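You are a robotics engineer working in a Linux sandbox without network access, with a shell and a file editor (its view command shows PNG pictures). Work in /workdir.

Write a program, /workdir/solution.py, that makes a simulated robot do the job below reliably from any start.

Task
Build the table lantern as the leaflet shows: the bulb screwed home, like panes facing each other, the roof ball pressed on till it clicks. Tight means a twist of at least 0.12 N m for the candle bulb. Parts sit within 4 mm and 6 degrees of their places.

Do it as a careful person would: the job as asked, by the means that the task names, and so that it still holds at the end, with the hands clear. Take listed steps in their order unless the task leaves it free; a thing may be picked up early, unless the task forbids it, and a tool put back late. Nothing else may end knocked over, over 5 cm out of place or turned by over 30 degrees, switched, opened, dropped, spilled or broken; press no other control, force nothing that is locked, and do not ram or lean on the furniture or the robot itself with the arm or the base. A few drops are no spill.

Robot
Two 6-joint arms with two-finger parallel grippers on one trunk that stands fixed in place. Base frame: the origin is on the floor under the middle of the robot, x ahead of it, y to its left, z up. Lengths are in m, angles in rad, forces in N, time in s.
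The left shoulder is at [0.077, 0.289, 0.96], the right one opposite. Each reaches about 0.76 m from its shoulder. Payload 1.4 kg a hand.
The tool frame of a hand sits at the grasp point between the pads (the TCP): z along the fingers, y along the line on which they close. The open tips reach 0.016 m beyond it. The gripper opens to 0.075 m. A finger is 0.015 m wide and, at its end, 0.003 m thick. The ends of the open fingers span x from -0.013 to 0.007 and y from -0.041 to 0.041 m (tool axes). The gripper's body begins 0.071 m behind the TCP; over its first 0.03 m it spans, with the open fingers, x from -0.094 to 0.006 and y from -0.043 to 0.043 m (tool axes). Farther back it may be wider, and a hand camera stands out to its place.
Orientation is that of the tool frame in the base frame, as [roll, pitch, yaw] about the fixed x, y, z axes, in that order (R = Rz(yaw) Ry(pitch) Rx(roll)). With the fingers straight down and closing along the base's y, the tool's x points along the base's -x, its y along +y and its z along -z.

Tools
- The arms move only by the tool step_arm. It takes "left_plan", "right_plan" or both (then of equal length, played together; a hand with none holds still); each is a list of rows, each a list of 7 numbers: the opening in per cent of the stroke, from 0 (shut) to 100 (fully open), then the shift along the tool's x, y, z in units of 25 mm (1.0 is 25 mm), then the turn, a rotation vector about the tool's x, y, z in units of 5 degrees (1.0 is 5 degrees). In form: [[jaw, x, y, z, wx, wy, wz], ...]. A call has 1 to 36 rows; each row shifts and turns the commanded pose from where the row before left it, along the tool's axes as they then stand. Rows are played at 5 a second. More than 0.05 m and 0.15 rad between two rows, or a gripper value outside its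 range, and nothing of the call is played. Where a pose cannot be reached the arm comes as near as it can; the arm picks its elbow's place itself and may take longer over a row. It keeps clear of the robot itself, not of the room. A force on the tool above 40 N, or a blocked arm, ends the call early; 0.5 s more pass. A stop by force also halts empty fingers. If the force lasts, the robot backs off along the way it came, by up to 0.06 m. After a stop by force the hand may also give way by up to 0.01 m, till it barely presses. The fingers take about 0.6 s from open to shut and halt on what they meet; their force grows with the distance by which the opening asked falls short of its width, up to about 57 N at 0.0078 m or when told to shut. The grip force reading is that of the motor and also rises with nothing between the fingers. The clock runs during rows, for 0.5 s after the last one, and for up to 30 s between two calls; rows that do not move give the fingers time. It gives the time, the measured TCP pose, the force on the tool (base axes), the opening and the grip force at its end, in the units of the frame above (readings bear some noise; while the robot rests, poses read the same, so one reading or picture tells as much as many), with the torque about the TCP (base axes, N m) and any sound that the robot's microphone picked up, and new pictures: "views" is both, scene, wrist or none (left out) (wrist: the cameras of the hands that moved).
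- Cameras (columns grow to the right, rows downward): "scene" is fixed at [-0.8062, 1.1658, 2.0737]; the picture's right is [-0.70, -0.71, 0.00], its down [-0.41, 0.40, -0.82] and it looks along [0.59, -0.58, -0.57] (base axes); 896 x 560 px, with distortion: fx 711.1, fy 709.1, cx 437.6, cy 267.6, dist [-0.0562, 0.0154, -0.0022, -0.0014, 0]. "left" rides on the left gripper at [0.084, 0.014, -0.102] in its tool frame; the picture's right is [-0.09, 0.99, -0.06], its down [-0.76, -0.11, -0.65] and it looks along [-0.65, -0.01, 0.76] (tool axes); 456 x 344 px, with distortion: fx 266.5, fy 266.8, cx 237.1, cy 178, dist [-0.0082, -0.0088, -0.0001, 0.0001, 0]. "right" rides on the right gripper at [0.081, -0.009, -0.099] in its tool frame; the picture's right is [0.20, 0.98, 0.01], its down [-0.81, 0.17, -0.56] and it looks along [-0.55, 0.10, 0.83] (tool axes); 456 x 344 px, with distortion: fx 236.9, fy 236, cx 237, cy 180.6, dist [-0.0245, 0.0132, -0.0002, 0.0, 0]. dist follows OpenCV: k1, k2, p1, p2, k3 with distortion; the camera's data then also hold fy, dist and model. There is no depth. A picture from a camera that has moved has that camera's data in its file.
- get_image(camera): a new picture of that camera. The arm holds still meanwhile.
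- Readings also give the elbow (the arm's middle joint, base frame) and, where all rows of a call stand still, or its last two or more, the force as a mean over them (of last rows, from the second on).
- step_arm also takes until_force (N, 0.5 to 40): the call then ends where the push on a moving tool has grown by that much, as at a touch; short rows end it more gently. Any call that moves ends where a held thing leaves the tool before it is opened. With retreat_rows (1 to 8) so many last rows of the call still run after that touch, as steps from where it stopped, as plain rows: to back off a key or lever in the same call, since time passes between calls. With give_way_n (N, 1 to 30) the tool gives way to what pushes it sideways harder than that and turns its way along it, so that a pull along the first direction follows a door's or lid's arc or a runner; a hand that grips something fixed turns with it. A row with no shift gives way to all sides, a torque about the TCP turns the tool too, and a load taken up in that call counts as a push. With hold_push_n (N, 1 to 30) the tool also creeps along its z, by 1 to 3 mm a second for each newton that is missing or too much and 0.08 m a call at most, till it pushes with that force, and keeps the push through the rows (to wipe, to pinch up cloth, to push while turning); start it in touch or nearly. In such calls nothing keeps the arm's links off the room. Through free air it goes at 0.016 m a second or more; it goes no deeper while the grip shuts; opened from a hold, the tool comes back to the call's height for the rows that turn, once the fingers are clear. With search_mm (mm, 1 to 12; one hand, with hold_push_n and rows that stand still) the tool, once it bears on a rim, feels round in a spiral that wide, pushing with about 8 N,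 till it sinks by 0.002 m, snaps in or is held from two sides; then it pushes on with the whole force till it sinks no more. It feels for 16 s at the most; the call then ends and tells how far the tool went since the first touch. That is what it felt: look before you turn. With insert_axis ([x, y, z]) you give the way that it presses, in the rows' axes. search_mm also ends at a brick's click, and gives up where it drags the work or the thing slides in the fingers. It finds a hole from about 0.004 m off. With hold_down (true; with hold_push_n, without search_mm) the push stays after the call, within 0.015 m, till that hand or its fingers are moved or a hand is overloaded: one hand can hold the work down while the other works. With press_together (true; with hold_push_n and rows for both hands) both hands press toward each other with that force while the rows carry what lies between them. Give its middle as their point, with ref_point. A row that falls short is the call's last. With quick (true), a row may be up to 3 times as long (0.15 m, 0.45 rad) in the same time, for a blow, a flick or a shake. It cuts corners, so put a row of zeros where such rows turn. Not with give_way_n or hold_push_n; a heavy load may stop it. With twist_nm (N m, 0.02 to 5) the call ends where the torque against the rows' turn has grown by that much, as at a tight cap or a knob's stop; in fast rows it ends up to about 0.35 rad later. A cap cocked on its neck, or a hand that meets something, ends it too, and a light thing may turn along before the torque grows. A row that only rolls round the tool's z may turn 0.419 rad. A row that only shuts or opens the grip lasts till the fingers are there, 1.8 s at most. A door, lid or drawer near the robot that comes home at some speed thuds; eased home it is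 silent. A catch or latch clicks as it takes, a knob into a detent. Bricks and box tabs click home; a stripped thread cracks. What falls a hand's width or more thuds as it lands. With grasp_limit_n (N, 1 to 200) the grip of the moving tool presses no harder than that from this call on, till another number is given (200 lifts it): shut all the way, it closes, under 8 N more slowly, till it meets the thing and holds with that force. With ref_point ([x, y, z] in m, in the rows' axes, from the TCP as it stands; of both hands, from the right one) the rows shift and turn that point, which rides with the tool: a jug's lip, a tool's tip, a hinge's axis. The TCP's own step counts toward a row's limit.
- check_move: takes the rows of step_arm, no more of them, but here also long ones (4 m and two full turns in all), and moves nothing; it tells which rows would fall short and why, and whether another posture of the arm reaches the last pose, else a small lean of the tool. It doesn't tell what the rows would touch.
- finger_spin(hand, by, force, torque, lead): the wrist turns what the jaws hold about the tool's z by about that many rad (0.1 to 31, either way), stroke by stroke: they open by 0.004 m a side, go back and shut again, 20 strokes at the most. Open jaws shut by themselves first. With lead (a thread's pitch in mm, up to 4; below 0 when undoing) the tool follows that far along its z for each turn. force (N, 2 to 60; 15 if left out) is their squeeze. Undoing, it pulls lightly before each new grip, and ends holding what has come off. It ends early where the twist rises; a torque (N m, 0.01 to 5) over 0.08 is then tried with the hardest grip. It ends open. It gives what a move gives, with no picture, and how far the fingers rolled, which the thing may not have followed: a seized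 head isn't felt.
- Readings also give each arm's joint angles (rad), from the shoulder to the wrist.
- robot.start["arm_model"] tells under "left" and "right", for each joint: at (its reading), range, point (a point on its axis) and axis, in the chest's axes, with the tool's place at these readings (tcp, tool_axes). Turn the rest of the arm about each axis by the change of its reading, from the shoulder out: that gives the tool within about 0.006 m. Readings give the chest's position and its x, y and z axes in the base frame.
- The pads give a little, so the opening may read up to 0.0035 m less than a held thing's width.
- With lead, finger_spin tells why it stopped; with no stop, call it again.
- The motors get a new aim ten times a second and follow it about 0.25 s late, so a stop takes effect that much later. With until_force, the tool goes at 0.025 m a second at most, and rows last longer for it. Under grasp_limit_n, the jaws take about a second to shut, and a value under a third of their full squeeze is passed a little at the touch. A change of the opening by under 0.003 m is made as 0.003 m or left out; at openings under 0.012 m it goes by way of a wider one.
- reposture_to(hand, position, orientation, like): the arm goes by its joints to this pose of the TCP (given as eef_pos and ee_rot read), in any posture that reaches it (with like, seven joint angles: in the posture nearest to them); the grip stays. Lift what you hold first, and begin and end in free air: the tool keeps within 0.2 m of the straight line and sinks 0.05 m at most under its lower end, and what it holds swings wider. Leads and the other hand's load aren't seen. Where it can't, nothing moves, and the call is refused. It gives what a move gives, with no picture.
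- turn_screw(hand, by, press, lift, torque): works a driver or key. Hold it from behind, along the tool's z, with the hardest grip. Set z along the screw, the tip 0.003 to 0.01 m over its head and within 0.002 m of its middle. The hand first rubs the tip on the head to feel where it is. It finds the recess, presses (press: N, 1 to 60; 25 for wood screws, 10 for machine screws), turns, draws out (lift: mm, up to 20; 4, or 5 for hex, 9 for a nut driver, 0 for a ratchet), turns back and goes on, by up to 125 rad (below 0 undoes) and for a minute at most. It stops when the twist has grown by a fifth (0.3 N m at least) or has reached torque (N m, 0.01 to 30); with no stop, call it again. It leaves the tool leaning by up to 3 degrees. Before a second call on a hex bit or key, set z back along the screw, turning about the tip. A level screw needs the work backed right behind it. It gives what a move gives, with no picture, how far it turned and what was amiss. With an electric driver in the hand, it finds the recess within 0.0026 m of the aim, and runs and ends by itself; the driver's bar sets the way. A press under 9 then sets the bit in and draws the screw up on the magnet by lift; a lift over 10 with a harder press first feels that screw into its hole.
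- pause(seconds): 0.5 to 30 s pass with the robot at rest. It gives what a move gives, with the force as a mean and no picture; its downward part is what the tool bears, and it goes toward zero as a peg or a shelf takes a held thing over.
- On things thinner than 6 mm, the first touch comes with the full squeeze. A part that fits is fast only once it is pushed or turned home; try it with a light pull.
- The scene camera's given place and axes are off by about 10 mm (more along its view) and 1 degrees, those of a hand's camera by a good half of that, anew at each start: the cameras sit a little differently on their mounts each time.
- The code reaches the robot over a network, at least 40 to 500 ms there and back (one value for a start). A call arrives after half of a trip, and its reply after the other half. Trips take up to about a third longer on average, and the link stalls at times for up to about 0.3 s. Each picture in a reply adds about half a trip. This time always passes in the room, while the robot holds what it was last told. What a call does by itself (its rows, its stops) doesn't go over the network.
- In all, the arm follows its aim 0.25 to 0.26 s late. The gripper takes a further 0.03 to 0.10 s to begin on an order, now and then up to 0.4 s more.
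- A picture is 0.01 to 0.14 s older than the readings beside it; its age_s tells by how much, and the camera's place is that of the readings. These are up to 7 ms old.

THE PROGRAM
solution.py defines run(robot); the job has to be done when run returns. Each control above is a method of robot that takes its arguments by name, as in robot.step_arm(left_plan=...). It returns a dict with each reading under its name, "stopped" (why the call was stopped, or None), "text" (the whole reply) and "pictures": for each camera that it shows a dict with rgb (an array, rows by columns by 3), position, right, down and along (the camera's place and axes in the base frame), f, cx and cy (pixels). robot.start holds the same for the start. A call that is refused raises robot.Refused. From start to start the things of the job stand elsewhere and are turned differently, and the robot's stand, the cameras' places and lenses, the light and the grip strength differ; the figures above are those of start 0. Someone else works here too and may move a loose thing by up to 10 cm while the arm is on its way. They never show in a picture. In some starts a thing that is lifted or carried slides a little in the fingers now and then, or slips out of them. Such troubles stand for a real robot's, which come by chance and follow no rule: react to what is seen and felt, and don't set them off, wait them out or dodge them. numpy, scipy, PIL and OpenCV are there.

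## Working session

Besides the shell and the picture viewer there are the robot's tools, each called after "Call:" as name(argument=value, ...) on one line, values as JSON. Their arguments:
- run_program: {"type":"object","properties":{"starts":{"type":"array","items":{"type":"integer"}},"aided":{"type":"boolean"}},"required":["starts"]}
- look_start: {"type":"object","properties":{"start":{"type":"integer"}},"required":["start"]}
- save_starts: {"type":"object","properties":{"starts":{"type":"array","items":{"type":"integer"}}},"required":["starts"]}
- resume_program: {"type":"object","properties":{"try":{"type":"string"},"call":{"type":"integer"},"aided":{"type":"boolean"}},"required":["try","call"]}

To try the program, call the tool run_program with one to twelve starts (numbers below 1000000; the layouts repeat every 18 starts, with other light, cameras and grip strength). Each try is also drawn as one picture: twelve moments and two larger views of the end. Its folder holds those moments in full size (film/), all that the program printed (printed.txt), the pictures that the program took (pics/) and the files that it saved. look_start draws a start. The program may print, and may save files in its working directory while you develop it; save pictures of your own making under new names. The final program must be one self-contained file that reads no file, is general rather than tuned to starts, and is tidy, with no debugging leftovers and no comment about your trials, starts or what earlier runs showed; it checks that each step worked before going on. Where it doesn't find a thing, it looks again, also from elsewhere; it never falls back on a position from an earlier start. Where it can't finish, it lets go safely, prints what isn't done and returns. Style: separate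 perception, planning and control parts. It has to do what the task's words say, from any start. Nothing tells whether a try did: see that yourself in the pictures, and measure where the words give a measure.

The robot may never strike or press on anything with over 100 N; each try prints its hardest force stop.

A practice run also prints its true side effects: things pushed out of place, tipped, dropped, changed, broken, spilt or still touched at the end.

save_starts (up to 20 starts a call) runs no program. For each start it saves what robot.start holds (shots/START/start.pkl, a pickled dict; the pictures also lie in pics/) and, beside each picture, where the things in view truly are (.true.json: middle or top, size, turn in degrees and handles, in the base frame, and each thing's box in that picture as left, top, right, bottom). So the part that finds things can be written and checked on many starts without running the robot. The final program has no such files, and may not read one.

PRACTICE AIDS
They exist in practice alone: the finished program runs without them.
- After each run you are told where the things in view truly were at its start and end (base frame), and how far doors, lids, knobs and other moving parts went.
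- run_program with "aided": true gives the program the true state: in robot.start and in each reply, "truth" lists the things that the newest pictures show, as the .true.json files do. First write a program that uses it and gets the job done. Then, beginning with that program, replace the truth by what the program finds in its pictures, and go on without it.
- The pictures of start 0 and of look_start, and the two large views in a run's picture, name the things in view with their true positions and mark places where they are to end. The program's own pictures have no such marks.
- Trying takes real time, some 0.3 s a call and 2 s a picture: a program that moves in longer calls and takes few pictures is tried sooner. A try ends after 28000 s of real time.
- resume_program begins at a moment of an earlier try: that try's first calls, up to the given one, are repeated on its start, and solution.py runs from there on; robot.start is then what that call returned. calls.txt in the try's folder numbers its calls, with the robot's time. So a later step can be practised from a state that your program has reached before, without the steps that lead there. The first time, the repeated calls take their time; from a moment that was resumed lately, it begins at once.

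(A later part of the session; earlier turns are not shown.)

```bash
cd /workdir && cat src/00_geometry.py src/10_shapes.py
```

```text
"""Builds the table lantern with two arms, guided by the hand cameras.

The file has five parts: geometry, part shapes, perception, planning and control; the job itself
comes last. Perception fits edge models of the parts to the pictures and keeps one joint estimate
of the parts' poses, the kit's size and the errors of the arms' own readings.
"""
import functools
import itertools
from collections import namedtuple

import cv2
import numpy as np
from numpy.linalg import norm
from scipy.spatial import ConvexHull, cKDTree
from scipy.spatial.transform import Rotation

MM = 1e-3
DEG = np.pi / 180
QUARTER = np.pi / 2
SIDES = ("left", "right")
UP = np.array([0.0, 0.0, 1.0])


class Setback(Exception):
    """A step did not work out; the message says what was seen."""


def other_side(side):
    return SIDES[side == "left"]


# ==================================================================================================
# Geometry. Poses are 4 x 4 matrices; most functions also take stacks of them.
# ==================================================================================================

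def shift(x=0.0, y=0.0, z=0.0):
    x, y, z = np.broadcast_arrays(x, y, z)
    pose = np.tile(np.eye(4), x.shape + (1, 1))
    pose[..., :3, 3] = np.stack([x, y, z], -1)
    return pose


def turn(axis, angle):
    """Rotation about the axis named "x", "y" or "z"."""
    i, j = {"x": (1, 2), "y": (2, 0), "z": (0, 1)}[axis]
    pose = np.tile(np.eye(4), np.shape(angle) + (1, 1))
    pose[..., i, i] = pose[..., j, j] = np.cos(angle)
    pose[..., j, i] = np.sin(angle)
    pose[..., i, j] = -np.sin(angle)
    return pose


def make_pose(rotation, position):
    pose = shift(*position)
    pose[:3, :3] = Rotation.from_matrix(rotation).as_matrix()
    return pose


def invert(pose):
    return np.linalg.inv(pose)


def apply(pose, points):
    """Points (n x 3) carried by a pose, or by each pose of a stack."""
    return np.asarray(points) @ np.swapaxes(pose[..., :3, :3], -1, -2) + pose[..., None, :3, 3]


def to_local(pose, point):
    return (point - pose[:3, 3]) @ pose[:3, :3]


def from_vector(vector):
    pose = shift(*vector[:3])
    pose[:3, :3] = cv2.Rodrigues(np.array(vector[3:], float))[0]
    return pose


def to_vector(pose):
    return np.r_[pose[:3, 3], Rotation.from_matrix(pose[:3, :3]).as_rotvec()]


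def adjoint(pose):
    """Maps a small motion in a pose's own axes to the same motion about the base's origin."""
    rotation, (x, y, z) = pose[:3, :3], pose[:3, 3]
    matrix = np.zeros((6, 6))
    matrix[:3, :3] = matrix[3:, 3:] = rotation
    matrix[:3, 3:] = np.array([[0, -z, y], [z, 0, -x], [-y, x, 0]]) @ rotation
    return matrix


def unit(vectors):
    return vectors / (norm(vectors, axis=-1, keepdims=True) + 1e-12)


def yaw_of(pose):
    return np.arctan2(pose[..., 1, 0], pose[..., 0, 0])


def lean_of(pose):
    return np.arccos(np.clip(pose[..., 2, 2], -1, 1))


def wrap(angle, period=2 * np.pi):
    return (angle + period / 2) % period - period / 2


def grid(*axes):
    """All combinations of the given values, as one flat array for each argument."""
    return [values.ravel() for values in np.meshgrid(*axes, indexing="ij")]


def attitude(heading, tilt):
    """Tool orientation: the fingers lean by tilt from straight down toward the heading."""
    return turn("z", heading) @ turn("y", np.pi - np.asarray(tilt))


def straight(start, goal, step, turn_step):
    """Evenly spaced poses from just after start up to goal."""
    motion = to_vector(invert(start) @ goal)
    count = int(max(norm(motion[:3]) / step, norm(motion[3:]) / turn_step)) + 1
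    return np.array([start @ from_vector(motion * (i + 1) / count) for i in range(count)])


class Kinematics:
    """One arm as its readings describe it: a yaw joint, three pitch joints, a yaw and a roll."""

    SQUARE = np.array([0, 0, QUARTER, 0, QUARTER, 0])

    def __init__(self, model, chest):
        moving = [i for i, axis in enumerate(model["axis"]) if any(axis)]
        self.low, self.high = np.array(model["range"])[moving].T
        pose, points, axes = shift(*chest), [], []
        for i, angle in zip(moving, self.SQUARE):
            point, axis = np.array(model["point"][i]), unit(np.array(model["axis"][i]))
            points.append(apply(pose, [point])[0])
            axes.append(pose[:3, :3] @ axis)
            swing = from_vector(np.r_[0, 0, 0, axis * (angle - model["at"][i])])
            pose = pose @ shift(*point) @ swing @ shift(*-point)
        wrist = np.array([points[4][0], points[0][1], points[3][2]])
        self.signs = np.round(np.sum(axes, 1))
        self.base = np.r_[points[0][:2], points[1][2]]
        self.links = np.diff([np.zeros(3), self.base, *points[1:4], wrist, wrist], axis=0)
        self.links[1:, 1] = 0
        self.tool = shift(*(apply(pose, [model["tcp"]])[0] - wrist)) @ turn("y", QUARTER)

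    def frames(self, joints):
        """The frames of the six joints and of the tool."""
        angles = (joints - self.SQUARE) * self.signs
        frames = [np.eye(4)]
        for i, axis in enumerate("zyyyzx"):
            frames.append(frames[-1] @ shift(*self.links[i]) @ turn(axis, angles[..., i]))
        return frames[1:] + [frames[-1] @ self.tool]

    def forward(self, joints):
        return self.frames(joints)[-1]

    def screws(self, joints):
        """Column by column, the motion about the base's origin that each joint causes."""
        frames = np.array(self.frames(joints)[:6])
        axes = frames[range(6), :3, [2, 1, 1, 1, 2, 0]] * self.signs[:, None]
        return np.c_[np.cross(frames[:, :3, 3], axes), axes].T

    def jacobian(self, joints, point):
        return adjoint(shift(*-point)) @ self.screws(joints)

    def inverse(self, pose):
        """Joint angles with the elbow up; NaN where the pose is too far away."""
        wrist = pose @ invert(self.tool)
        x, y, z = np.moveaxis(wrist[..., :3, 3] - self.base, -1, 0)
        yaw = np.arctan2(y, x)
        hand = turn("z", -yaw) @ wrist
        pitch = np.arctan2(-hand[..., 2, 0], hand[..., 0, 0])
        swing = np.arcsin(np.clip(hand[..., 1, 0], -1, 1))
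        roll = np.arctan2(-hand[..., 1, 2], hand[..., 1, 1])
        out = np.hypot(x, y) - self.links[1, 0] - self.links[4, 0] * np.cos(pitch)
        up = z + self.links[4, 0] * np.sin(pitch)
        upper, fore = norm(self.links[2]), norm(self.links[3])
        cosine = (out ** 2 + up ** 2 - upper ** 2 - fore ** 2) / (2 * upper * fore)
        bend = np.arccos(np.where(abs(cosine) < 1, cosine, np.nan))
        shoulder = np.arctan2(out, up) - np.arctan2(fore * np.sin(bend), upper + fore * cosine)
        elbow = bend - np.arctan2(self.links[3, 0], self.links[3, 2])
        angles = np.stack([yaw, shoulder, elbow, pitch - shoulder - elbow, swing, roll], -1)
        return angles * self.signs + self.SQUARE

    def room(self, joints):
        """The angle left to the nearest joint limit or to a stretched elbow; below 0 if none."""
        stretched = np.arctan2(self.links[3, 2], self.links[3, 0]) + 0.15
        low = np.maximum(self.low, [-np.inf, -np.inf, stretched, -np.inf, 0.3, -np.inf])
        high = np.minimum(self.high, [np.inf, np.inf, 2.75, np.inf, np.pi - 0.3, np.inf])
        return np.nan_to_num(np.minimum(joints - low, high - joints).min(-1), nan=-1.0)


# ==================================================================================================
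# Shapes. The kit's measures are in mm at its nominal size; its true size is found by perception.
# ==================================================================================================

CORNERS = np.array([[1, 1], [-1, 1], [-1, -1], [1, -1]])
PLINTH_HALF, PLINTH_TOP, HOLDER_TOP, POST_SPAN = 74, 32, 60, 52
POST_HALF, POST_BODY, POST_LENGTH, POST_SEAT = 10, 135, 146, 14
PANE_HALF, PANE_HEIGHT = 46.25, 116.5
FRAME_HALF, FRAME_INNER, FRAME_HEIGHT = 68, 40.3, 13
ROOF_HALF, ROOF_EAVE, VENT_HALF, VENT_FOOT, VENT_TOP, PIN_TOP = 61.3, 7, 15, 37.5, 53, 62
RACK_TOP, BULB_SLOT = 24, -135
POST_SLOTS, PANE_SLOTS = (-72, -24, 24, 72), (-63, -21, 21, 63)
BULB_RADIUS, BULB_MIDDLE, BULB_LENGTH = 17.3, 55, 88
BALL_RADIUS, BALL_MIDDLE, COLLAR_RADIUS = 9.9, 18, 8.8
GROOVE_HALF, GROOVE_FLOOR = 2.35, 5


def thinned(rows, spacing):
    """Keeps the first of the rows that begin with nearly the same point."""
    keys = np.round(rows[:, :3] / spacing) @ (1, 1e3, 1e6)
    return rows[np.sort(np.unique(keys, return_index=True)[1])]


class Shape:
    """The edges that a picture shows of a rigid thing, and convex solids that fill it."""

    def __init__(self):
        self.edges = np.zeros((0, 13))      # point, step along the edge, two face normals, weight
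        self.rings = np.zeros((0, 4))       # radius, height, outward and upward part of the normal
        self.solids = []                    # face planes
        self.corners = []                   # the solids' vertices

    def edge(self, start, end, normal, other_normal, weight=1.0):
        span = np.subtract(end, start)
        count = max(2, int(norm(span) / 4))
        points = start + np.outer((np.arange(count) + 0.75) / (count + 0.5), span)
        rest = np.tile(np.r_[span / count, normal, other_normal, weight], (count, 1))
        if weight:
            self.edges = np.r_[self.edges, np.c_[points, rest]]
        return self

    def solid(self, vertices):
        planes = ConvexHull(vertices).equations
        self.solids.append(planes[np.unique(planes.round(3), axis=0, return_index=True)[1]])
        self.corners.append(np.array(vertices, float))
        return self

    def block(self, xs, ys, zs):
        return self.solid(list(itertools.product(xs, ys, zs)))

    def prism(self, half, bottom, top, top_half=None, middle=(0, 0), weights=(0.4, 1), fill=True):
        """A box or a cut pyramid; weights are those of its lower and upper edges."""
        low = np.c_[CORNERS * half + middle, [bottom] * 4]
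        high = np.c_[CORNERS * (top_half or half) + middle, [top] * 4]
        normals = unit(np.cross(np.roll(low, -1, 0) - low, high - low))
        for i in range(-1, 3):
            self.edge(low[i], low[i + 1], normals[i], -UP, weights[0])
            self.edge(high[i], high[i + 1], normals[i], UP, weights[1])
            self.edge(low[i], high[i], normals[i], normals[i - 1], top - bottom > 8)
        return self.solid(np.r_[low, high]) if fill else self

    def square(self, half, height, middle=(0, 0), weight=1.0):
        points = np.c_[CORNERS * half + middle, [height] * 4]
        for i in range(4):
            self.edge(points[i - 1], points[i], UP, UP, weight)
        return self

    def circle(self, radius, height, middle=(0, 0), facing=1):
        angles, step = np.linspace(0, 2 * np.pi, int(radius) + 6, endpoint=False, retstep=True)
        for angle in angles:
            out, along = turn("z", angle)[:3, :2].T
            point = np.r_[middle, height] + radius * out
            self.edges = np.r_[self.edges, [[*point, *along * radius * step, *UP * facing, *out, 1]]]
        return self

    def lathe(self, profile):
        """A convex body turned about z, from its (radius, height) outline."""
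        profile = np.array(profile, float)
        for start, span in zip(profile, np.diff(profile, axis=0)):
            count = int(norm(span) / 3) + 1
            for i in range(count):
                ring = [*start + span * (i + 0.5) / count, *unit(span[::-1]) * (1, -1)]
                self.rings = np.r_[self.rings, [ring]]
        outline = profile[np.unique(np.linspace(0, len(profile) - 1, 6).astype(int))]
        spokes = turn("z", np.arange(10) * np.pi / 5)
        return self.solid(apply(spokes, np.insert(outline, 1, 0, 1)).reshape(-1, 3))

    def dome(self, radius, middle, top, bottom):
        """The part of an upright spheroid above a height."""
        angles = np.linspace(np.arcsin((bottom - middle) / (top - middle)), 1.55, int(6 * radius))
        return self.lathe(np.c_[radius * np.cos(angles), middle + (top - middle) * np.sin(angles)])

    @functools.lru_cache(maxsize=None)
    def surface(self, spacing):
        """Points all over the solids."""
        points = list(self.corners)
        for corners in self.corners:
            for triangle in corners[ConvexHull(corners).simplices]:
                count = int(2 * np.ptp(triangle, axis=0).max() / spacing) + 2
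                a, b = grid(*[np.linspace(0, 1, count)] * 2)
                points.append((np.c_[a, b, 1 - a - b] @ triangle)[a + b <= 1])
        return thinned(np.concatenate(points), spacing)

    def outline(self, eye):
        """Points, steps and weights of the edges that face an eye at this point."""
        view = unit(eye - self.edges[:, :3])
        facing = np.maximum((view * self.edges[:, 6:9]).sum(1), (view * self.edges[:, 9:12]).sum(1))
        rows = [self.edges[facing > 0.05][:, [0, 1, 2, 3, 4, 5, 12]]]
        radius, height, out, up = self.rings.T
        cosine = (out * radius + up * (height - eye[2])) / (out * norm(eye[:2]) + 1e-9)
        for sign in (1, -1) if len(self.rings) else ():
            angle = np.arctan2(eye[1], eye[0]) + sign * np.arccos(np.clip(cosine, -1, 1))
            spoke = np.c_[np.cos(angle), np.sin(angle)]
            points = np.c_[spoke * radius[:, None], height]
            steps = 2.5 * unit(np.cross(np.c_[spoke * out[:, None], up], points - eye))
            contour = np.c_[points, steps, np.ones(len(points))][abs(cosine) < 1]
            rows.append(thinned(contour, 3))
        rows = np.concatenate(rows)
        return rows[:, :3], rows[:, 3:6], rows[:, 6]

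    def hides(self, points, eye, grown):
        """Which points lie behind the solids, grown by a margin, as seen from the eye."""
        hidden = np.zeros(len(points), bool)
        rays = unit(points - eye)
        for planes, corners in zip(self.solids, self.corners):
            middle = corners.mean(0)
            reach = norm(corners - middle, axis=1).max() + 2 * abs(grown)
            near = np.flatnonzero((rays @ (middle - eye)) ** 2 > norm(middle - eye) ** 2 - reach ** 2)
            at_point = points[near] @ planes[:, :3].T + planes[:, 3] - grown
            at_eye = planes[:, :3] @ eye + planes[:, 3] - grown
            crossing = at_point / (at_point - at_eye + 1e-12)
            enters = np.where(at_point > 0, np.where(at_eye > 0, 2, crossing), 0).max(1)
            leaves = np.where((at_point <= 0) & (at_eye > 0), crossing, 1).min(1)
            hidden[near] |= enters < leaves
        return hidden


def plinth_shape():
    shape = Shape().prism(PLINTH_HALF - 0.3, 0, PLINTH_TOP - 0.35)
    for corner in CORNERS * POST_SPAN:
        shape.square(10.9, PLINTH_TOP - 0.2, corner, 1.5)
    shape.lathe([(15, PLINTH_TOP), (15, HOLDER_TOP)])
    return shape.circle(15, HOLDER_TOP - 0.4).circle(7.3, HOLDER_TOP - 0.4)


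def post_shape(grooved=True):
    """The grooves run down the faces toward -x and -y."""
    half, top = POST_HALF - 0.15, POST_BODY - 0.2
    shape = Shape().prism(half, 0.2, top, weights=(1.5, 1.5))
    for (out, along), sign in itertools.product((-np.eye(3)[:2], -np.eye(3)[1::-1]), (1, -1)):
        lip = out * half + along * sign * GROOVE_HALF
        root = out * GROOVE_FLOOR + along * sign * GROOVE_HALF
        shape.edge(lip, lip + top * UP, out, out, 0.7 * grooved)
        shape.edge(lip + top * UP, root + top * UP, UP, UP, grooved)
    return shape.lathe([(4, POST_BODY), (4, 141), (2, POST_LENGTH)]).circle(2, POST_LENGTH)


def frame_shape():
    shape = Shape().prism(FRAME_HALF - 0.25, 0.2, FRAME_HEIGHT - 0.2, fill=False)
    shape.square(FRAME_INNER, FRAME_HEIGHT - 0.2).square(FRAME_INNER, 0.2, weight=0.4)
    for sign in (1, -1):
        bar, length = (sign * FRAME_INNER, sign * FRAME_HALF), (-FRAME_HALF, FRAME_HALF)
        shape.block(bar, length, (0, FRAME_HEIGHT)).block(length, bar, (0, FRAME_HEIGHT))
    for corner in CORNERS * POST_SPAN:
        shape.circle(5.05, FRAME_HEIGHT, corner)
    return shape


def roof_shape():
    shape = Shape().prism(ROOF_HALF, ROOF_EAVE - 0.5, ROOF_EAVE + 1.5, weights=(0.7, 0.7))
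    shape.prism(ROOF_HALF, ROOF_EAVE + 1.5, VENT_FOOT, VENT_HALF - 0.2, weights=(0, 0.3))
    shape.prism(VENT_HALF - 0.1, VENT_FOOT, VENT_TOP, weights=(0, 1))
    shape.block((-39, 39), (-39, 39), (0, ROOF_EAVE))
    return shape.lathe([(2.7, VENT_TOP), (2.7, PIN_TOP - 1.5), (1, PIN_TOP)])


def finger_shape(sign):
    """One finger in the tool's axes, with its pad at y = 0."""
    sections = np.array([(16, -7, 1.7), (-11, -28, 6.2), (-42, -60, 18.7), (-54, -88, 23.5),
                         (-72, -94, 24)])
    shape = Shape()
    for pair in zip(sections, sections[1:]):
        shape.solid([(x, y, z) for z, back, thick in pair
                     for x in (5, back) for y in (0, sign * thick)])
    rim = [(5, 0, 16)] + [(5, sign * thick, z) for z, _, thick in sections[:4]]
    for start, end in zip(rim, rim[1:]):
        shape.edge(start, end, (1, 0, 0), (1, 0, 0))
    return shape


SHAPES = {
    "plinth": plinth_shape(),
    "post": post_shape(),
    "frame": frame_shape(),
    "roof": roof_shape(),
    "pane": Shape().prism((PANE_HALF, 1.5), 0, PANE_HEIGHT, weights=(1, 1)),
    "bulb": Shape().lathe([(2.5, 0.5), (6.3, 5), (6.3, 19)]).lathe([(8.5, 21), (9, 27)])
                   .dome(BULB_RADIUS, BULB_MIDDLE, BULB_LENGTH, 28),
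    "ball": Shape().lathe([(COLLAR_RADIUS, 0), (COLLAR_RADIUS, 9)]).circle(COLLAR_RADIUS, 0, facing=-1)
                   .dome(BALL_RADIUS, BALL_MIDDLE, BALL_MIDDLE + BALL_RADIUS, 10.5),
    "post rack": Shape().prism((128.7, 19.9), 0, RACK_TOP - 0.5, middle=(-29.2, 0)),
    "pane rack": Shape().prism((77.8, 54.8), 0, RACK_TOP - 0.4),
    "hand": Shape().block((-94, 6), (-43, 43), (-97, -66)).block((-76, -12), (-32, 32), (-200, -97)),
    "camera mount": Shape().block((64, 110), (-30, 30), (-135, -88)).block((0, 64), (-15, 15), (-130, -102)),
    "finger+": finger_shape(1),
    "finger-": finger_shape(-1),
    "camera": Shape(),
    "table": Shape(),
}
```

```bash
cd /workdir && cat src/20_perception.py
```

```text
# ==================================================================================================
# Perception
# ==================================================================================================

class Picture:
    """A hand camera's picture with the readings that go with it."""

    def __init__(self, side, data, readings):
        self.side, self.readings, self.rgb = side, readings, np.asarray(data["rgb"])
        self.focal = np.array([data["f"], data.get("fy", data["f"])])
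        self.centre = np.array([data["cx"], data["cy"]])
        self.distortion = np.array(data.get("dist", np.zeros(5)))
        self.size = np.array(self.rgb.shape[1::-1])
        self.light = cv2.GaussianBlur(((self.rgb + np.float32(6)) / 100) ** 2.2, (0, 0), 0.5)
        self.grain = edge_grain(self.light ** (1 / 3) * 140, 1.3)

    def project(self, points):
        """Pixels of points in the camera's axes."""
        flat = np.clip(points[..., :2] / np.maximum(points[..., 2:], MM), -1.7, 1.7)
        k1, k2, p1, p2 = self.distortion[:4]
        r2 = (flat ** 2).sum(-1, keepdims=True)
        skew = 2 * flat.prod(-1, keepdims=True) * (p1, p2) + (r2 + 2 * flat ** 2) * (p2, p1)
        return (flat * (1 + k1 * r2 + k2 * r2 ** 2) + skew) * self.focal + self.centre

    def shows(self, points):
        pixels = self.project(points)
        return ((pixels > 4) & (pixels < self.size - 5)).all(-1) & (points[..., 2] > 0.02)

    def colours(self, points):
        return sample(self.rgb, self.project(points)[None])[0].astype(float)

    def edges_across(self, pixels, normals, reach):
        """Offsets and strengths (0 to 1) of the clearest edges along each normal."""
        offsets = np.arange(-reach - 1.5, reach + 1.6, 0.5)
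        line = pixels[:, None] + offsets[:, None] * normals[:, None]
        along = (normals[:, ::-1] * (1, -1))[:, None]
        profile = np.mean([sample(self.light, line + k * along) for k in (-2, -1, 0, 1, 2)], 0)
        slope = norm(profile[:, 3:] - profile[:, :-3], axis=2)
        contrast = (65 * slope / norm(profile[:, 3:] + profile[:, :-3], axis=2) ** 0.67)[:, 1:-1]
        before, here, after = slope[:, :-2], slope[:, 1:-1], slope[:, 2:]
        found = offsets[2:-3] + 0.25 + 0.25 * (before - after) / (before - 2 * here + after - 1e-9)
        peak = (here >= before) & (here > after) & (contrast > 2)
        strength = peak * contrast ** 2 / (contrast ** 2 + 30)
        best = np.argsort(-strength, 1)[:, :4]
        return np.take_along_axis(found * peak, best, 1), np.take_along_axis(strength, best, 1)


def sample(image, pixels):
    return cv2.remap(image, pixels.astype(np.float32), None, cv2.INTER_LINEAR,
                     borderMode=cv2.BORDER_REPLICATE)


def edge_grain(image, blur):
    """For each pixel the doubled direction of its gradient, of length near 1 on a clear edge."""
    dx, dy = cv2.Sobel(image, -1, 1, 0) / 8, cv2.Sobel(image, -1, 0, 1) / 8
    power = (dx * dx + dy * dy).sum(2) + 50
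    grain = np.dstack([(dx * dx - dy * dy).sum(2) / power, 2 * (dx * dy).sum(2) / power])
    return cv2.GaussianBlur(grain, (0, 0), blur)


def doubled(normals):
    x, y = np.moveaxis(normals, -1, 0)
    return np.stack([x * x - y * y, 2 * x * y], -1)


class Body:
    """A rigid thing whose pose is kept relative to a parent: in kit mm on a part, else in m."""

    def __init__(self, kind, parent, local, slots):
        self.kind, self.parent, self.local, self.slots = kind, parent, local, slots
        self.shape = SHAPES[kind]
        self.in_kit = kind not in ("table", "leaflet", "hand", "camera", "finger+", "finger-")
        self.colour = None

    def chain(self):
        return [self] + (self.parent.chain() if self.parent else [])


class ArmModel:
    """An arm's readings and what is known of their errors: offset, sag and backlash per joint."""

    SPREAD = np.array([[0.6, 0.8, 0.8, 3.5, 1.5, 1.8],
                       [0.0, 0.6, 0.6, 2.5, 2.0, 2.0],
                       [0.13, 0.05, 0.05, 0.1, 0.13, 0.16]]) * DEG

    def __init__(self, world, side, start):
        self.kinematics = Kinematics(start["arm_model"][side], np.round(start["chest position"], 3))
        self.errors = np.array([np.zeros(6), [0, 1.2, 0.3, 5.5, 2, 2], np.zeros(6)]) * DEG
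        self.slots = world.new_slots(self.SPREAD.ravel())
        self.hand = world.add("hand", None, np.eye(4), spread(0.2, 0.2, 0.03, 0.03))
        self.fingers = [world.add(kind, self.hand, np.eye(4), spread(0.1, 0.1, 0.05, 0.05))
                        for kind in ("finger+", "finger-")]
        data = start["pictures"][side]
        camera = make_pose(np.c_[data["right"], data["down"], data["along"]], data["position"])
        tool = make_pose(Rotation.from_euler("xyz", start[side + "_ee_rot"]).as_matrix(),
                         start[side + "_eef_pos"])
        self.camera = world.add("camera", self.hand, invert(tool) @ camera, spread(5, 7, 0.4, 0.4))
        self.side, self.joints, self.levers, self.width = side, np.zeros(6), np.zeros(6), 0.0

    def read(self, reply):
        """Joint angles, refined by the finer reading of the tool's position, and the opening."""
        joints = np.delete(reply[self.side + "_joint angles"], 2)
        position = self.kinematics.forward(joints)[:3, 3]
        jacobian = self.kinematics.jacobian(joints, position)[:3]
        miss = reply[self.side + "_eef_pos"] - position
        joints += np.linalg.solve(jacobian.T @ jacobian + 0.1 * np.eye(6), jacobian.T @ miss)
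        return joints, reply[self.side + "_gripper_width"]

    def levers_at(self, joints):
        middle = apply(self.kinematics.forward(joints), [(-0.04, 0, -0.11)])[0]
        return -self.kinematics.jacobian(joints, middle)[2]

    def true_joints(self):
        return self.joints + self.errors[0] + self.errors[1] * self.levers + self.errors[2]

    def reading_for(self, true_joints):
        levers = self.levers_at(true_joints - self.errors[0])
        return true_joints - self.errors[0] - self.errors[1] * levers - self.errors[2]

    def room(self, true_joints):
        return self.kinematics.room(true_joints - self.errors[0])


def spread(across, up, lean, yaw):
    """Standard deviations of a pose, from mm and degrees."""
    return np.array([across * MM, across * MM, up * MM, lean * DEG, lean * DEG, yaw * DEG])


Marks = namedtuple("Marks", "body points steps weights")
Match = namedtuple("Match", "share amount")


class World:
    """The joint estimate of all poses, as an iterated Kalman filter over picture edges."""

    def __init__(self, start):
        self.scale = MM
        self.covariance = np.array([[0.05 ** 2]])
        self.bodies, self.cache = [], {}
        self.arms = {side: ArmModel(self, side, start) for side in SIDES}
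        self.table = self.add("table", None, shift(z=0.74), spread(0, 12, 0.1, 0))
        self.ground = np.zeros((0, 2))      # points of the table on which the kit was found
        self.readings = {}
        self.take_readings({side: arm.read(start) for side, arm in self.arms.items()})

    # ---- Book-keeping

    def new_slots(self, deviations):
        count = len(self.covariance)
        self.covariance = np.pad(self.covariance, (0, len(deviations)))
        slots = np.arange(count, len(self.covariance))
        self.covariance[slots, slots] = np.square(deviations)
        self.cache = {}
        return slots

    def add(self, kind, parent, local, deviations):
        self.bodies.append(Body(kind, parent, local, self.new_slots(deviations)))
        return self.bodies[-1]

    def remove(self, body):
        self.bodies = [other for other in self.bodies if body not in other.chain()]

    def family(self, body):
        return [other for other in self.bodies if body in other.chain()]

    def all(self, kind, parent=None):
        return [body for body in self.bodies if body.kind == kind and parent in (None, body.parent)]

    def one(self, kind):
        return next(iter(self.all(kind)), None)

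    def forget(self, slots, deviations):
        self.covariance[slots, :] = self.covariance[:, slots] = 0
        self.covariance[slots, slots] = np.square(deviations)

    def loosen(self, body, deviations, pivot=(0, 0, 0)):
        """Allows for an unseen motion of a body about a point of its own (in m)."""
        lever = adjoint(shift(*pivot)) * deviations
        self.covariance[np.ix_(body.slots, body.slots)] += lever @ lever.T

    def put(self, body, parent, local, deviations):
        body.parent, body.local, self.cache = parent, local, {}
        self.forget(body.slots, deviations)

    def hand_over(self, body, parent):
        """Lets a body ride on another parent from now on, keeping what is known of its pose."""
        pose, before = self.frame(body)
        body.parent, body.local = parent, invert(self.pose(parent)) @ pose
        body.local[:3, 3] /= self.scale if parent.in_kit else 1
        self.cache = {}
        change = np.eye(len(self.covariance))
        change[body.slots] += adjoint(invert(pose)) @ (before - self.frame(body)[1])
        self.covariance = change @ self.covariance @ change.T

    def take_readings(self, readings):
        for side, (joints, width) in readings.items():
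            arm = self.arms[side]
            moved = np.minimum(abs(joints - arm.joints) / 0.004, 1) ** 2
            kept = np.ones(len(self.covariance))
            kept[arm.slots[12:]] = np.sqrt(1 - moved)
            self.covariance *= np.outer(kept, kept)
            self.covariance[arm.slots[12:], arm.slots[12:]] += moved * arm.SPREAD[2] ** 2
            arm.errors[2] *= abs(joints - arm.joints).max() < 0.3
            if abs(joints - arm.joints).max() > 0.1:
                self.put(arm.hand, None, np.eye(4), spread(0.3, 0.3, 0.03, 0.03))
            for finger, sign in zip(arm.fingers, (1, -1)):
                self.put(finger, arm.hand, shift(y=sign * width / 2), spread(0.3, 0.3, 0.1, 0.1))
            arm.joints, arm.width, arm.levers = joints, width, arm.levers_at(joints)
        self.readings = readings

    def snapshot(self):
        return (self.scale, self.covariance.copy(), [(b, b.parent, b.local) for b in self.bodies],
                [arm.errors.copy() for arm in self.arms.values()])

    def restore(self, snapshot):
        self.scale, covariance, places, errors = snapshot
        self.covariance, self.cache = covariance.copy(), {}
        self.bodies = [body for body, _, _ in places]
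        for body, parent, local in places:
            body.parent, body.local = parent, local
        for arm, error in zip(self.arms.values(), errors):
            arm.errors = error.copy()

    # ---- Poses and their derivatives

    def unit_of(self, body):
        return self.scale if body.in_kit else MM

    def table_height(self, x, y):
        return self.table.local[2, 3] + self.table.local[2, 0] * x + self.table.local[2, 1] * y

    def metric(self, local):
        """A pose in kit mm as a pose in m."""
        pose = local.copy()
        pose[..., :3, 3] *= self.scale
        return pose

    def pose(self, body):
        return self.frame(body)[0]

    def frame(self, body):
        """A body's pose, and its motion about the base's origin for a change of each unknown."""
        if body not in self.cache:
            pose, motion, local = np.eye(4), np.zeros((6, len(self.covariance))), body.local
            if body.parent:
                pose, motion = self.frame(body.parent)
                motion = motion.copy()
                if body.parent.in_kit:
                    local = self.metric(local)
                    motion[:3, 0] += pose[:3, :3] @ local[:3, 3]
            for arm in self.arms.values():
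                if body is arm.hand:
                    pose = arm.kinematics.forward(arm.true_joints())
                    screws = arm.kinematics.screws(arm.true_joints())
                    motion[:, arm.slots] = np.c_[screws, screws * arm.levers, screws]
            motion[:, body.slots] = adjoint(pose @ local)
            self.cache[body] = pose @ local, motion
        return self.cache[body]

    def correct(self, change):
        self.scale *= np.exp(change[0])
        for body in self.bodies:
            body.local = self.moved(body, change[body.slots])
        for arm in self.arms.values():
            arm.errors = arm.errors + change[arm.slots].reshape(3, 6)
        self.cache = {}

    def moved(self, body, vector):
        on_part = body.parent and body.parent.in_kit
        return body.local @ from_vector(np.r_[vector[:3] / (self.scale if on_part else 1), vector[3:]])

    def view_of(self, picture):
        return self.pose(self.arms[picture.side].camera)

    def unhidden(self, eye, points, ignore=()):
        """Which of these points have nothing known in front of them."""
        seen = np.ones(len(points), bool)
        for body in self.bodies:
            if body.shape.solids and body not in ignore and seen.any():
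                pose, size = self.pose(body), self.unit_of(body)
                seen[seen] = ~body.shape.hides(to_local(pose, points[seen]) / size,
                                               to_local(pose, eye) / size, -0.7 if body.in_kit else 2)
        return seen

    def visible(self, picture, points, ignore=()):
        view = self.view_of(picture)
        seen = picture.shows(apply(invert(view), points))
        seen[seen] = self.unhidden(view[:3, 3], points[seen], ignore)
        return seen

    def marks(self, picture, bodies):
        """The visible edge points of each body, in its own axes."""
        arm, view = self.arms[picture.side], self.view_of(picture)
        marks = []
        for own in (True, False):
            group = [body for body in bodies if (body in arm.fingers) == own]
            outlines = [body.shape.outline(to_local(self.pose(body), view[:3, 3]) / self.unit_of(body))
                        for body in group]
            points = [apply(self.pose(body), outline[0] * self.unit_of(body))
                      for body, outline in zip(group, outlines)]
            seen = self.visible(picture, np.concatenate(points + [np.zeros((0, 3))]),
                                self.family(arm.hand)[:3] if own else ())
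            for body, outline in zip(group, outlines):
                keep, seen = seen[:len(outline[0])], seen[len(outline[0]):]
                if keep.any():
                    marks.append(Marks(body, *(values[keep] for values in outline)))
        return marks

    def predict(self, picture, marks):
        """Pixels, normals and weights of the marks, and each pixel's change with the unknowns."""
        view, view_motion = self.frame(self.arms[picture.side].camera)
        to_view = invert(view)
        results = []
        for body, points, steps, weights in marks:
            pose, motion = self.frame(body)
            pose, size = to_view @ pose, self.unit_of(body)
            spots = apply(pose, points * size)
            pixels = picture.project(spots)
            along = picture.project(apply(pose, (points + 0.1 * steps) * size)) - pixels
            lens = np.zeros((len(spots), 2, 3))
            lens[:, [0, 1], [0, 1]] = 1
            lens[:, :, 2] = -spots[:, :2] / spots[:, 2:]
            lens *= (picture.focal / spots[:, 2:])[:, :, None]
            per_motion = np.concatenate([lens, np.cross(spots[:, None], lens)], 2)
            slopes = per_motion.reshape(-1, 6) @ (adjoint(to_view) @ (motion - view_motion))
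            slopes[:, 0] += body.in_kit * (lens * (spots - pose[:3, 3])[:, None]).sum(2).ravel()
            results.append((pixels, unit(along[:, ::-1] * (-1, 1)),
                            weights * np.minimum(2 * norm(along, axis=1), 1.5),
                            slopes.reshape(len(spots), 2, -1)))
        return [np.concatenate(values) for values in zip(*results)]

    # ---- Fitting

    def align(self, picture, marks):
        """Searches along the three most uncertain ways in which the marks can move together."""
        pixels, normals, weights, slopes = self.predict(picture, marks)
        every = slice(None, None, len(pixels) // 160 + 1)
        pixels, normals, weights, slopes = pixels[every], normals[every], weights[every], slopes[every]
        across = (slopes * normals[:, :, None]).sum(1)
        variances, ways = np.linalg.eigh(across @ self.covariance @ across.T)
        sizes = np.sqrt(np.maximum(variances[-3:], 1e-9) / len(pixels))
        if len(pixels) < 8 or sizes.max() < 1:
            return np.zeros(len(self.covariance))
        modes = self.covariance @ across.T @ ways[:, -3:] / (sizes * np.sqrt(len(pixels)))
        trials = np.array(grid(*[np.linspace(-3, 3, 2 * int(min(size, 14) * 2) + 1) * (size >= 0.5)
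                                 for size in sizes])).T
        trials = trials[norm(trials, axis=1) < 3.3]
        moves = (slopes @ modes).reshape(-1, 3).T.astype(np.float32)
        wanted = (doubled(normals) * weights[:, None]).ravel() / weights.sum()
        scores = []
        for chunk in np.array_split(trials.astype(np.float32), len(trials) // 4000 + 1):
            spots = (chunk @ moves).reshape(len(chunk), -1, 2) + pixels.astype(np.float32)
            scores.append(cv2.remap(picture.grain, spots, None, cv2.INTER_NEAREST)
                          .reshape(len(chunk), -1) @ wanted)
        return modes @ trials[np.argmax(np.concatenate(scores) - 0.004 * (trials ** 2).sum(1))]

    def fit(self, picture, bodies):
        """Fits bodies to a picture and takes the result into the estimate."""
        marks = self.marks(picture, bodies)
        if not marks:
            return {}
        total = self.align(picture, marks)
        self.correct(total)
        identity = np.eye(len(total))
        for blurs in ((4, 3), (2.5, 2), (1.5, 1), (0.7, 0.6))[0 if total.any() else 2:]:
            if blurs[0] in (4, 1.5) and total.any():
                marks = self.marks(picture, bodies) or marks
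            pixels, normals, weights, slopes = self.predict(picture, marks)
            across = (slopes * normals[:, :, None]).sum(1)
            offsets, strengths = picture.edges_across(pixels, normals, 2 * blurs[0] + 1)
            step = np.zeros(len(total))
            for blur in np.repeat(blurs, 2):
                misses = offsets - (across @ step)[:, None]
                belief = strengths / (1 + (misses / blur) ** 2) ** 2
                chosen = np.arange(len(pixels)), belief.argmax(1)
                weighted = across.T * (weights * belief[chosen] / (0.6 + blur) ** 2)
                information = weighted @ across
                gain = np.linalg.solve(identity + self.covariance @ information, self.covariance)
                step = gain @ (weighted @ offsets[chosen] + information @ total) - total
            self.correct(step)
            total = total + step
        self.covariance = (gain + gain.T) / 2
        hits = weights * ((abs(misses) < 0.9) & (strengths > 0.3)).any(1)
        ends = np.cumsum([len(mark.points) for mark in marks])[:-1]
        return {mark.body: Match(hit.sum() / (weight.sum() + 1e-9), weight.sum())
                for mark, hit, weight in zip(marks, np.split(hits, ends), np.split(weights, ends))}

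    def try_fit(self, picture, bodies, least=0.5):
        """Like fit, but leaves the estimate alone unless enough of the edges are really there."""
        before = self.snapshot()
        matches = self.fit(picture, bodies)
        whole = pooled(matches.values())
        if whole.share < least or whole.amount < 6:
            self.restore(before)
        return matches


def pooled(matches):
    amount = sum(match.amount for match in matches)
    return Match(sum(match.share * match.amount for match in matches) / (amount + 1e-9), amount)
```

```bash
cd /workdir && cat src/30_planning.py src/40_control.py
```

```text
# ==================================================================================================
# Planning
# ==================================================================================================

STROKE = 0.075
MARGINS = np.array([1.5, 4, 8, 14, 24]) * MM
HAND_POINTS = np.r_[SHAPES["hand"].surface(13), SHAPES["camera mount"].surface(11)] * MM
FINGER_POINTS = SHAPES["finger+"].surface(6) * MM
LINK_POINTS = {2: Shape().block((0, 270), (-35, 35), (20, 95)).surface(45) * MM,
               3: Shape().block((-35, 115), (-42, 42), (-40, 100)).surface(35) * MM}


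def hand_points(*widths):
    fingers = [(FINGER_POINTS + (0, width / 2, 0)) * (1, sign, 1)
               for width in widths for sign in (1, -1)]
    return np.concatenate([HAND_POINTS] + fingers)


def arm_points(arm, joints, tool_points):
    frames = arm.kinematics.frames(joints)
    return np.concatenate([apply(frames[-1], tool_points)]
                          + [apply(frames[i], points) for i, points in LINK_POINTS.items()], -2)


class Relief:
    """A height map of the bench. Beyond the surveyed ground it rises, as anything may stand there."""

    CELL, ORIGIN, SHAPE = 2 * MM, np.array([-0.2, -0.9]), (600, 900)

    def __init__(self, world, ignore=()):
        self.x, self.y = np.indices(self.SHAPE) * self.CELL + self.ORIGIN[:, None, None]
        free = self.cover(np.r_[world.ground, [(-0.2, -0.6), (-0.2, 0.6), (0.2, -0.5), (0.2, 0.5)]])
        beyond = cv2.distanceTransform(1 - free, cv2.DIST_L2, 3) * self.CELL
        self.heights = world.table_height(self.x, self.y) + np.clip(1.3 * (beyond - 0.04), 0, 0.27)
        self.heights[(self.x < 0.16) & (abs(self.y) < 0.41)] = 0.87
        self.heights[(self.x < 0.1) & (abs(self.y) < 0.12)] = 2
        for body in world.family(world.table):
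            if not set(body.chain()) & set(ignore):
                self.draw(body.shape, world.pose(body), world.unit_of(body))
        self.levels = None

    def cells(self, points):
        cells = np.round((points[..., :2] - self.ORIGIN) / self.CELL).astype(np.int32)
        return np.clip(cells, 0, np.array(self.SHAPE, np.int32) - 1)

    def cover(self, points):
        hull = cv2.convexHull(self.cells(points)[:, ::-1].copy())
        return cv2.fillConvexPoly(np.zeros(self.SHAPE, np.uint8), hull, 1)

    def draw(self, shape, pose, size):
        for corners, planes in zip(shape.corners, shape.solids):
            points = apply(pose, corners * size)
            under = np.nonzero(self.cover(points))
            normals = planes[:, :3] @ pose[:3, :3].T
            offsets = planes[:, 3] * size - normals @ pose[:3, 3]
            roofs = normals[:, 2] > 0.3
            tops = -(np.c_[self.x[under], self.y[under]] @ normals[roofs, :2].T + offsets[roofs])
            tops = np.minimum((tops / normals[roofs, 2]).min(1), points[:, 2].max())
            self.heights[under] = np.maximum(self.heights[under], tops)
        self.levels = None
        return self

    def clearance(self, points):
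        """For each set of points, the largest of the margins that all of them keep."""
        if self.levels is None:
            self.levels = []
            for margin in MARGINS:
                disc = cv2.getStructuringElement(cv2.MORPH_ELLIPSE,
                                                 (2 * int(margin / self.CELL + 0.3) + 1,) * 2)
                self.levels.append(cv2.dilate(self.heights.astype(np.float32), disc).ravel() + margin)
        cells = self.cells(points) @ (self.SHAPE[1], 1)
        return np.max([margin * (points[..., 2] > level[cells]).all(-1)
                       for margin, level in zip(MARGINS, self.levels)], 0)


class Space:
    """Where one arm may go, with the other arm standing where it is."""

    def __init__(self, world, side, ignore=()):
        self.arm = world.arms[side]
        self.relief = Relief(world, ignore)
        self.points = self.tool_points(world, self.arm)
        other = world.arms[other_side(side)]
        self.other = cKDTree(arm_points(other, other.true_joints(), self.tool_points(world, other)))

    @staticmethod
    def tool_points(world, arm):
        to_tool = invert(world.pose(arm.hand))
        load = [apply(to_tool @ world.pose(body), body.shape.surface(8) * world.scale)
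                for body in world.family(arm.hand) if body.in_kit]
        return np.concatenate([hand_points(arm.width)] + load)

    def gaps(self, joints):
        """For each posture the gaps to the bench, the other arm, its own base and the joint limits."""
        joints = np.nan_to_num(joints, nan=9)
        points = arm_points(self.arm, joints, self.points)
        apart = self.other.query(points[:, ::9], distance_upper_bound=0.08)[0].min(1)
        inward = norm(points[:, :len(self.points), :2] - self.arm.kinematics.base[:2], axis=2).min(1)
        gaps = np.c_[self.relief.clearance(points), apart - 0.045, inward - 0.075, self.arm.room(joints)]
        return np.minimum(gaps, 0.03)

    def clearance(self, joints):
        return self.gaps(joints).min(1)

    def route(self, start, goal):
        """Joint waypoints of a free way; near its two ends it may be as tight as they are."""
        ends = np.array([start, goal])
        tightness = self.gaps(ends)
        if tightness[1].min() <= 0:
            raise Setback("the %s arm cannot get to its goal" % self.arm.side)

        def free(a, b):
            way = np.linspace(a, b, int(joint_distance(a, b) / 0.012) + 3)[1:-1]
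            away = joint_distance(way[:, None], ends)[..., None] - 0.025
            needed = np.min(np.minimum(tightness, tightness / 2) + 0.2 * away, 1)
            return (self.gaps(way) >= np.minimum(needed, margin)).all()

        for margin, effort in ((0.02, 200), (0.012, 300), (0.007, 1500)):
            way = [start, goal] if free(start, goal) else self.explore(start, goal, free, effort)
            if way:
                break
        else:
            raise Setback("there is no free way for the %s arm" % self.arm.side)
        waypoints = [start]
        while len(way) > 1:
            way = way[next((i for i in range(len(way) - 1, 1, -1) if free(way[0], way[i])), 1):]
            waypoints.append(way[0])
        return waypoints

    @staticmethod
    def explore(start, goal, free, effort):
        """Grows a random tree from either end, more widely as it goes on, till they meet."""
        random = np.random.default_rng(0)
        trees = [[[start]], [[goal]]]
        for count in range(effort):
            tree, other = trees[count % 2], trees[1 - count % 2]
            width = min(0.12 + count / 300, 0.9)
            aim = (start + (goal - start) * random.random()
                   + width * (random.normal(size=6) - (0, 1, 0.3, 0, 0, 0)))
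            branch = min(tree, key=lambda way: joint_distance(way[-1], aim))
            stride = min(1, random.uniform(0.03, 0.25) / joint_distance(branch[-1], aim))
            step = branch[-1] + (aim - branch[-1]) * stride
            if free(branch[-1], step):
                tree.append(branch + [step])
                rest = min(other, key=lambda way: joint_distance(way[-1], step))
                if free(step, rest[-1]):
                    return (tree[-1] + rest[::-1])[::-1 if count % 2 else 1]
        return None


def joint_distance(a, b):
    """Roughly how far the hand travels between two postures, in m."""
    return norm((a - b) * (0.5, 0.5, 0.4, 0.3, 0.25, 0.15), axis=-1)


Grasp = namedtuple("Grasp", "pose width depth cost")
Transfer = namedtuple("Transfer", "cost side grasp goal")


def grasp_table(kind, scale):
    """Rows of x, y, z, heading, tilt, width, depth under the part's top, and cost."""
    squares = np.arange(4) * QUARTER
    if kind == "plinth":
        heading, tilt = grid(np.arange(24) * 15 * DEG, np.arange(0, 50, 10) * DEG)
        return 0, 0, HOLDER_TOP - 7, heading, tilt, 30, 7, 0.5 * tilt
    if kind == "bulb":
        heading, tilt = grid(np.arange(24) * 15 * DEG, np.arange(-180, 180, 10) * DEG)
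        return 0, 0, BULB_MIDDLE, heading, tilt, 35, 31, 20 * abs(tilt)
    if kind == "post":
        z, heading, tilt = grid([124, 108, 85], squares, np.arange(-180, 180, 7.5) * DEG)
        return 0, 0, z, heading, tilt, 20, POST_LENGTH - z, 2 * (tilt - 0.1) ** 2 + abs(z - 112) / 60
    if kind == "pane":
        x, depth, heading, tilt = grid(np.arange(-30, 31, 10), [14, 26, 38], [0, np.pi],
                                       np.arange(-30, 80, 7.5) * DEG)
        return x, 0, PANE_HEIGHT - depth, heading, tilt, 3, depth, 2 * (tilt - 0.2) ** 2 + (x / 25) ** 2
    if kind == "frame":
        bar, along, flip, tilt = grid(squares, [-15, 0, 15], [-QUARTER, QUARTER],
                                      np.arange(-10, 50, 5) * DEG)
        spot = ((FRAME_HALF + FRAME_INNER) / 2 + 1j * along) * np.exp(1j * bar)
        z = (3 + 16 * np.cos(tilt) + 6 * abs(np.sin(tilt))) * MM / scale
        return spot.real, spot.imag, z, bar + flip, tilt, 28, 0, 2 * (tilt - 0.2) ** 2 + abs(along) / 50
    if kind == "roof":
        heading, tilt = grid(squares, np.arange(-10, 65, 5) * DEG)
        return 0, 0, VENT_TOP + 2, heading, tilt, 30, 10, 2 * (tilt - 0.2) ** 2
    heading, tilt = grid(np.arange(24) * 15 * DEG, np.arange(-180, 180, 5) * DEG)
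    return 0, 0, 18, heading, tilt, 20, 10, 0.5 * tilt ** 2


def grasps_on(kind, scale):
    """All grasps of a kind of part, as arrays: tool poses in the part's axes, in m."""
    x, y, z, heading, tilt, width, depth, cost = np.broadcast_arrays(*grasp_table(kind, scale))
    poses = shift(x * scale, y * scale, z * scale) @ attitude(heading, tilt)
    return Grasp(poses, width * scale, depth * scale, cost)


def standoff(tool, depth):
    return tool @ shift(z=-(np.minimum(depth, 0.04) + 0.032))


def reach_cost(arm, tools, depth, rise):
    """Cost of tool poses that are come to along the fingers and left straight up by rise."""
    stages = tools, standoff(tools, depth), shift(z=rise) @ tools
    joints = np.array([arm.kinematics.inverse(stage) for stage in stages])
    room = np.where(np.ptp(joints, axis=0).max(-1) < 1.2, arm.room(joints).min(0), -1)
    return np.where(room > 0.06, 0.1 / np.clip(room, 0.06, 0.4), np.inf)


def access_cost(space, places, grasps, rise, wanted=True):
    """For each pose of a part and each grasp: how awkward or tight it is; infinite if impossible."""
    tools = places[:, None] @ grasps.pose
    cost = np.where(wanted, reach_cost(space.arm, tools, grasps.depth, rise), np.inf)
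    chosen = np.argwhere(np.isfinite(cost))
    points = hand_points(grasps.width.max() + 12 * MM)
    for chunk in np.array_split(chosen, len(chosen) // 500 + 1):
        index = tuple(chunk.T)
        joints = space.arm.kinematics.inverse(tools[index])
        clearance = space.relief.clearance(arm_points(space.arm, joints, points))
        cost[index] += np.where(clearance > 0, 3 * MM / np.maximum(clearance, MM), np.inf)
    return cost


def plan_transfer(world, body, goals, goal_costs=0.0, lift=0.03, rise=0.03, sides=SIDES):
    """The best arm, grasp and goal for taking a part from where it is to one of the goal poses."""
    grasps = grasps_on(body.kind, world.scale)
    options = [Transfer(np.inf, None, None, None)]
    for side in sides:
        space = Space(world, side, [body])
        picking = access_cost(space, world.pose(body)[None], grasps, lift) + grasps.cost
        cost = picking + access_cost(space, goals, grasps, rise, np.isfinite(picking))
        cost += np.reshape(goal_costs, (-1, 1))
        goal, grasp = np.unravel_index(cost.argmin(), cost.shape)
        options.append(Transfer(cost[goal, grasp], side, Grasp(*(v[grasp] for v in grasps)), goal))
    return min(options, key=lambda option: option.cost)


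def plan_view(world, side, points, elevation=35 * DEG, unlike=(), near=0.2):
    """A free tool pose whose camera shows the points, from another side than the given eyes do."""
    arm, space, target = world.arms[side], Space(world, side), points.mean(0)
    heading, tilt, distance, across = grid(np.arange(24) * 15 * DEG, np.arange(-10, 70, 10) * DEG,
                                           near * np.array([0.85, 1, 1.2, 1.5, 1.9]), [-0.35, 0, 0.35])
    ray = unit(np.c_[np.full(len(across), -0.36), across, np.ones(len(across))])
    tools = shift(*target) @ attitude(heading, tilt) @ shift(
        *(-arm.camera.local[:3, 3] - ray * distance[:, None]).T)
    joints = arm.kinematics.inverse(tools)
    eyes = (tools @ arm.camera.local)[:, :3, 3]
    sight = unit(eyes - target)
    cost = (distance / near + 1.5 * abs(np.arcsin(sight[:, 2]) - elevation) + 0.5 * abs(across)
            + 0.7 * joint_distance(joints, arm.true_joints()))
    for eye in unlike:
        cost += 1.2 * (unit(sight[:, :2]) @ unit((eye - target)[:2])) ** 2
    usable = np.flatnonzero(arm.room(joints) > 0.1)
    usable = usable[np.argsort(cost[usable])]
    best, best_cost = None, np.inf
    for chunk in np.array_split(usable, len(usable) // 100 + 1):
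        for i in chunk[space.clearance(joints[chunk]) >= 0.014]:
            if cost[i] > best_cost:
                return best
            seen = world.unhidden(eyes[i], points, world.family(arm.hand)).mean()
            if seen > 0.1 and cost[i] + 4 * (1 - seen) < best_cost:
                best, best_cost = tools[i], cost[i] + 4 * (1 - seen)
    return best


# ==================================================================================================
# Control
# ==================================================================================================

class Drive:
    """Moves the arms. Aims lead the wanted joint angles by the lag that friction causes."""

    LAG = np.array([3, 8, 5, 3, 4, 4]) * 1e-3
    STIFFNESS = np.array([80, 80, 80, 12, 10, 10])

    def __init__(self, robot, world):
        self.robot, self.world, self.reply = robot, world, robot.start
        self.aims = {side: arm.joints for side, arm in world.arms.items()}
        self.drift = {side: np.zeros(6) for side in SIDES}
        self.jaws = {side: arm.width for side, arm in world.arms.items()}
        self.sounds = ""

    def take(self, reply):
        """Takes in the readings of a reply and returns its pictures."""
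        self.reply = reply
        self.sounds += " ".join(line for line in reply["text"].lower().splitlines() if "sound" in line or "heard" in line)
        self.world.take_readings({side: arm.read(reply) for side, arm in self.world.arms.items()})
        return [Picture(side, data, self.world.readings)
                for side, data in reply.get("pictures", {}).items() if side in SIDES]

    def picture(self, side):
        return Picture(side, self.robot.get_image(camera=side)["pictures"][side], self.world.readings)

    def resync(self, side):
        self.aims[side], self.drift[side] = self.world.arms[side].joints, np.zeros(6)

    def tool(self, side):
        return self.world.pose(self.world.arms[side].hand)

    def lead(self, side):
        return self.aims[side] - self.drift[side] - self.world.arms[side].joints

    def send(self, side, aims, **options):
        """Plays joint aims as rows; tells whether all of them were played."""
        kinematics = self.world.arms[side].kinematics
        jaw = float(np.clip(100 * self.jaws[side] / STROKE, 0, 100))
        for chunk in np.array_split(aims, (len(aims) - 1) // 36 + 1):
            poses = kinematics.forward(np.r_[[self.aims[side]], chunk])
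            steps = [to_vector(invert(a) @ b) for a, b in zip(poses, poses[1:])]
            rows = [[jaw] + (step / np.repeat([25 * MM, 5 * DEG], 3)).tolist() for step in steps]
            self.take(self.robot.step_arm(**{side + "_plan": rows}, **options))
            self.aims[side] = chunk[-1]
            if self.reply["stopped"] or "out of reach" in self.reply["text"]:
                self.resync(side)
                return False
        return True

    def follow(self, side, way, **options):
        """Moves through true joint angles, one row each."""
        arm = self.world.arms[side]
        last, lead, aims = arm.joints, self.lead(side), []
        for reading in map(arm.reading_for, way):
            move = reading - last
            wanted = np.sign(move) * self.LAG
            rate = np.where((wanted - lead) * move > 0, self.LAG / 0.8e-3, 0.5)
            lead = lead + np.clip(wanted - lead, -rate * abs(move), rate * abs(move))
            aims.append(reading + lead + self.drift[side])
            last = reading
        aims[:0] = np.linspace(self.aims[side], aims[0], 5 if len(aims) < 3 else 3)[1:-1]
        return self.send(side, np.array(aims + aims[-1:]), **options)

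    def posture(self, side, pose):
        arm = self.world.arms[side]
        return arm.kinematics.inverse(pose @ invert(arm.hand.local))

    def glide(self, side, goal, speed=0.06, **options):
        """Moves the tool in a straight line."""
        way = self.posture(side, straight(self.tool(side), goal, speed / 5, 0.08))
        if self.world.arms[side].room(way).min() < 0:
            raise Setback("the %s arm is at the end of its reach" % side)
        return self.follow(side, way, **options)

    def travel(self, side, goal):
        """Moves the tool to a pose by a free way."""
        arm = self.world.arms[side]
        waypoints = np.array(Space(self.world, side).route(arm.true_joints(), self.posture(side, goal)))
        way = []
        for start, end in zip(waypoints, waypoints[1:]):
            count = int(max(joint_distance(start, end) / 0.018, abs(end - start).max() / 0.06)) + 3
            while True:
                eased = (1 - np.cos(np.linspace(0, np.pi, count))) / 4 + np.linspace(0, 0.5, count)
                leg = start + np.outer(eased, end - start)
                poses = arm.kinematics.forward(leg)
                steps = np.array([to_vector(step) for step in invert(poses[:-1]) @ poses[1:]])
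                if (norm(steps.reshape(-1, 2, 3), axis=2) < (0.033, 0.11)).all():
                    break
                count += 2
            way += list(leg[1:])
        if not self.follow(side, way):
            raise Setback("the %s arm was stopped on its way" % side)
        excess = self.lead(side) - np.clip(self.lead(side), -1.8 * self.LAG, 1.8 * self.LAG)
        self.drift[side] = self.drift[side] + excess

    def set_jaws(self, side, width, force=200):
        self.jaws[side] = width
        self.send(side, np.array([self.aims[side]] * 3), grasp_limit_n=force)
        return self.world.arms[side].width
```

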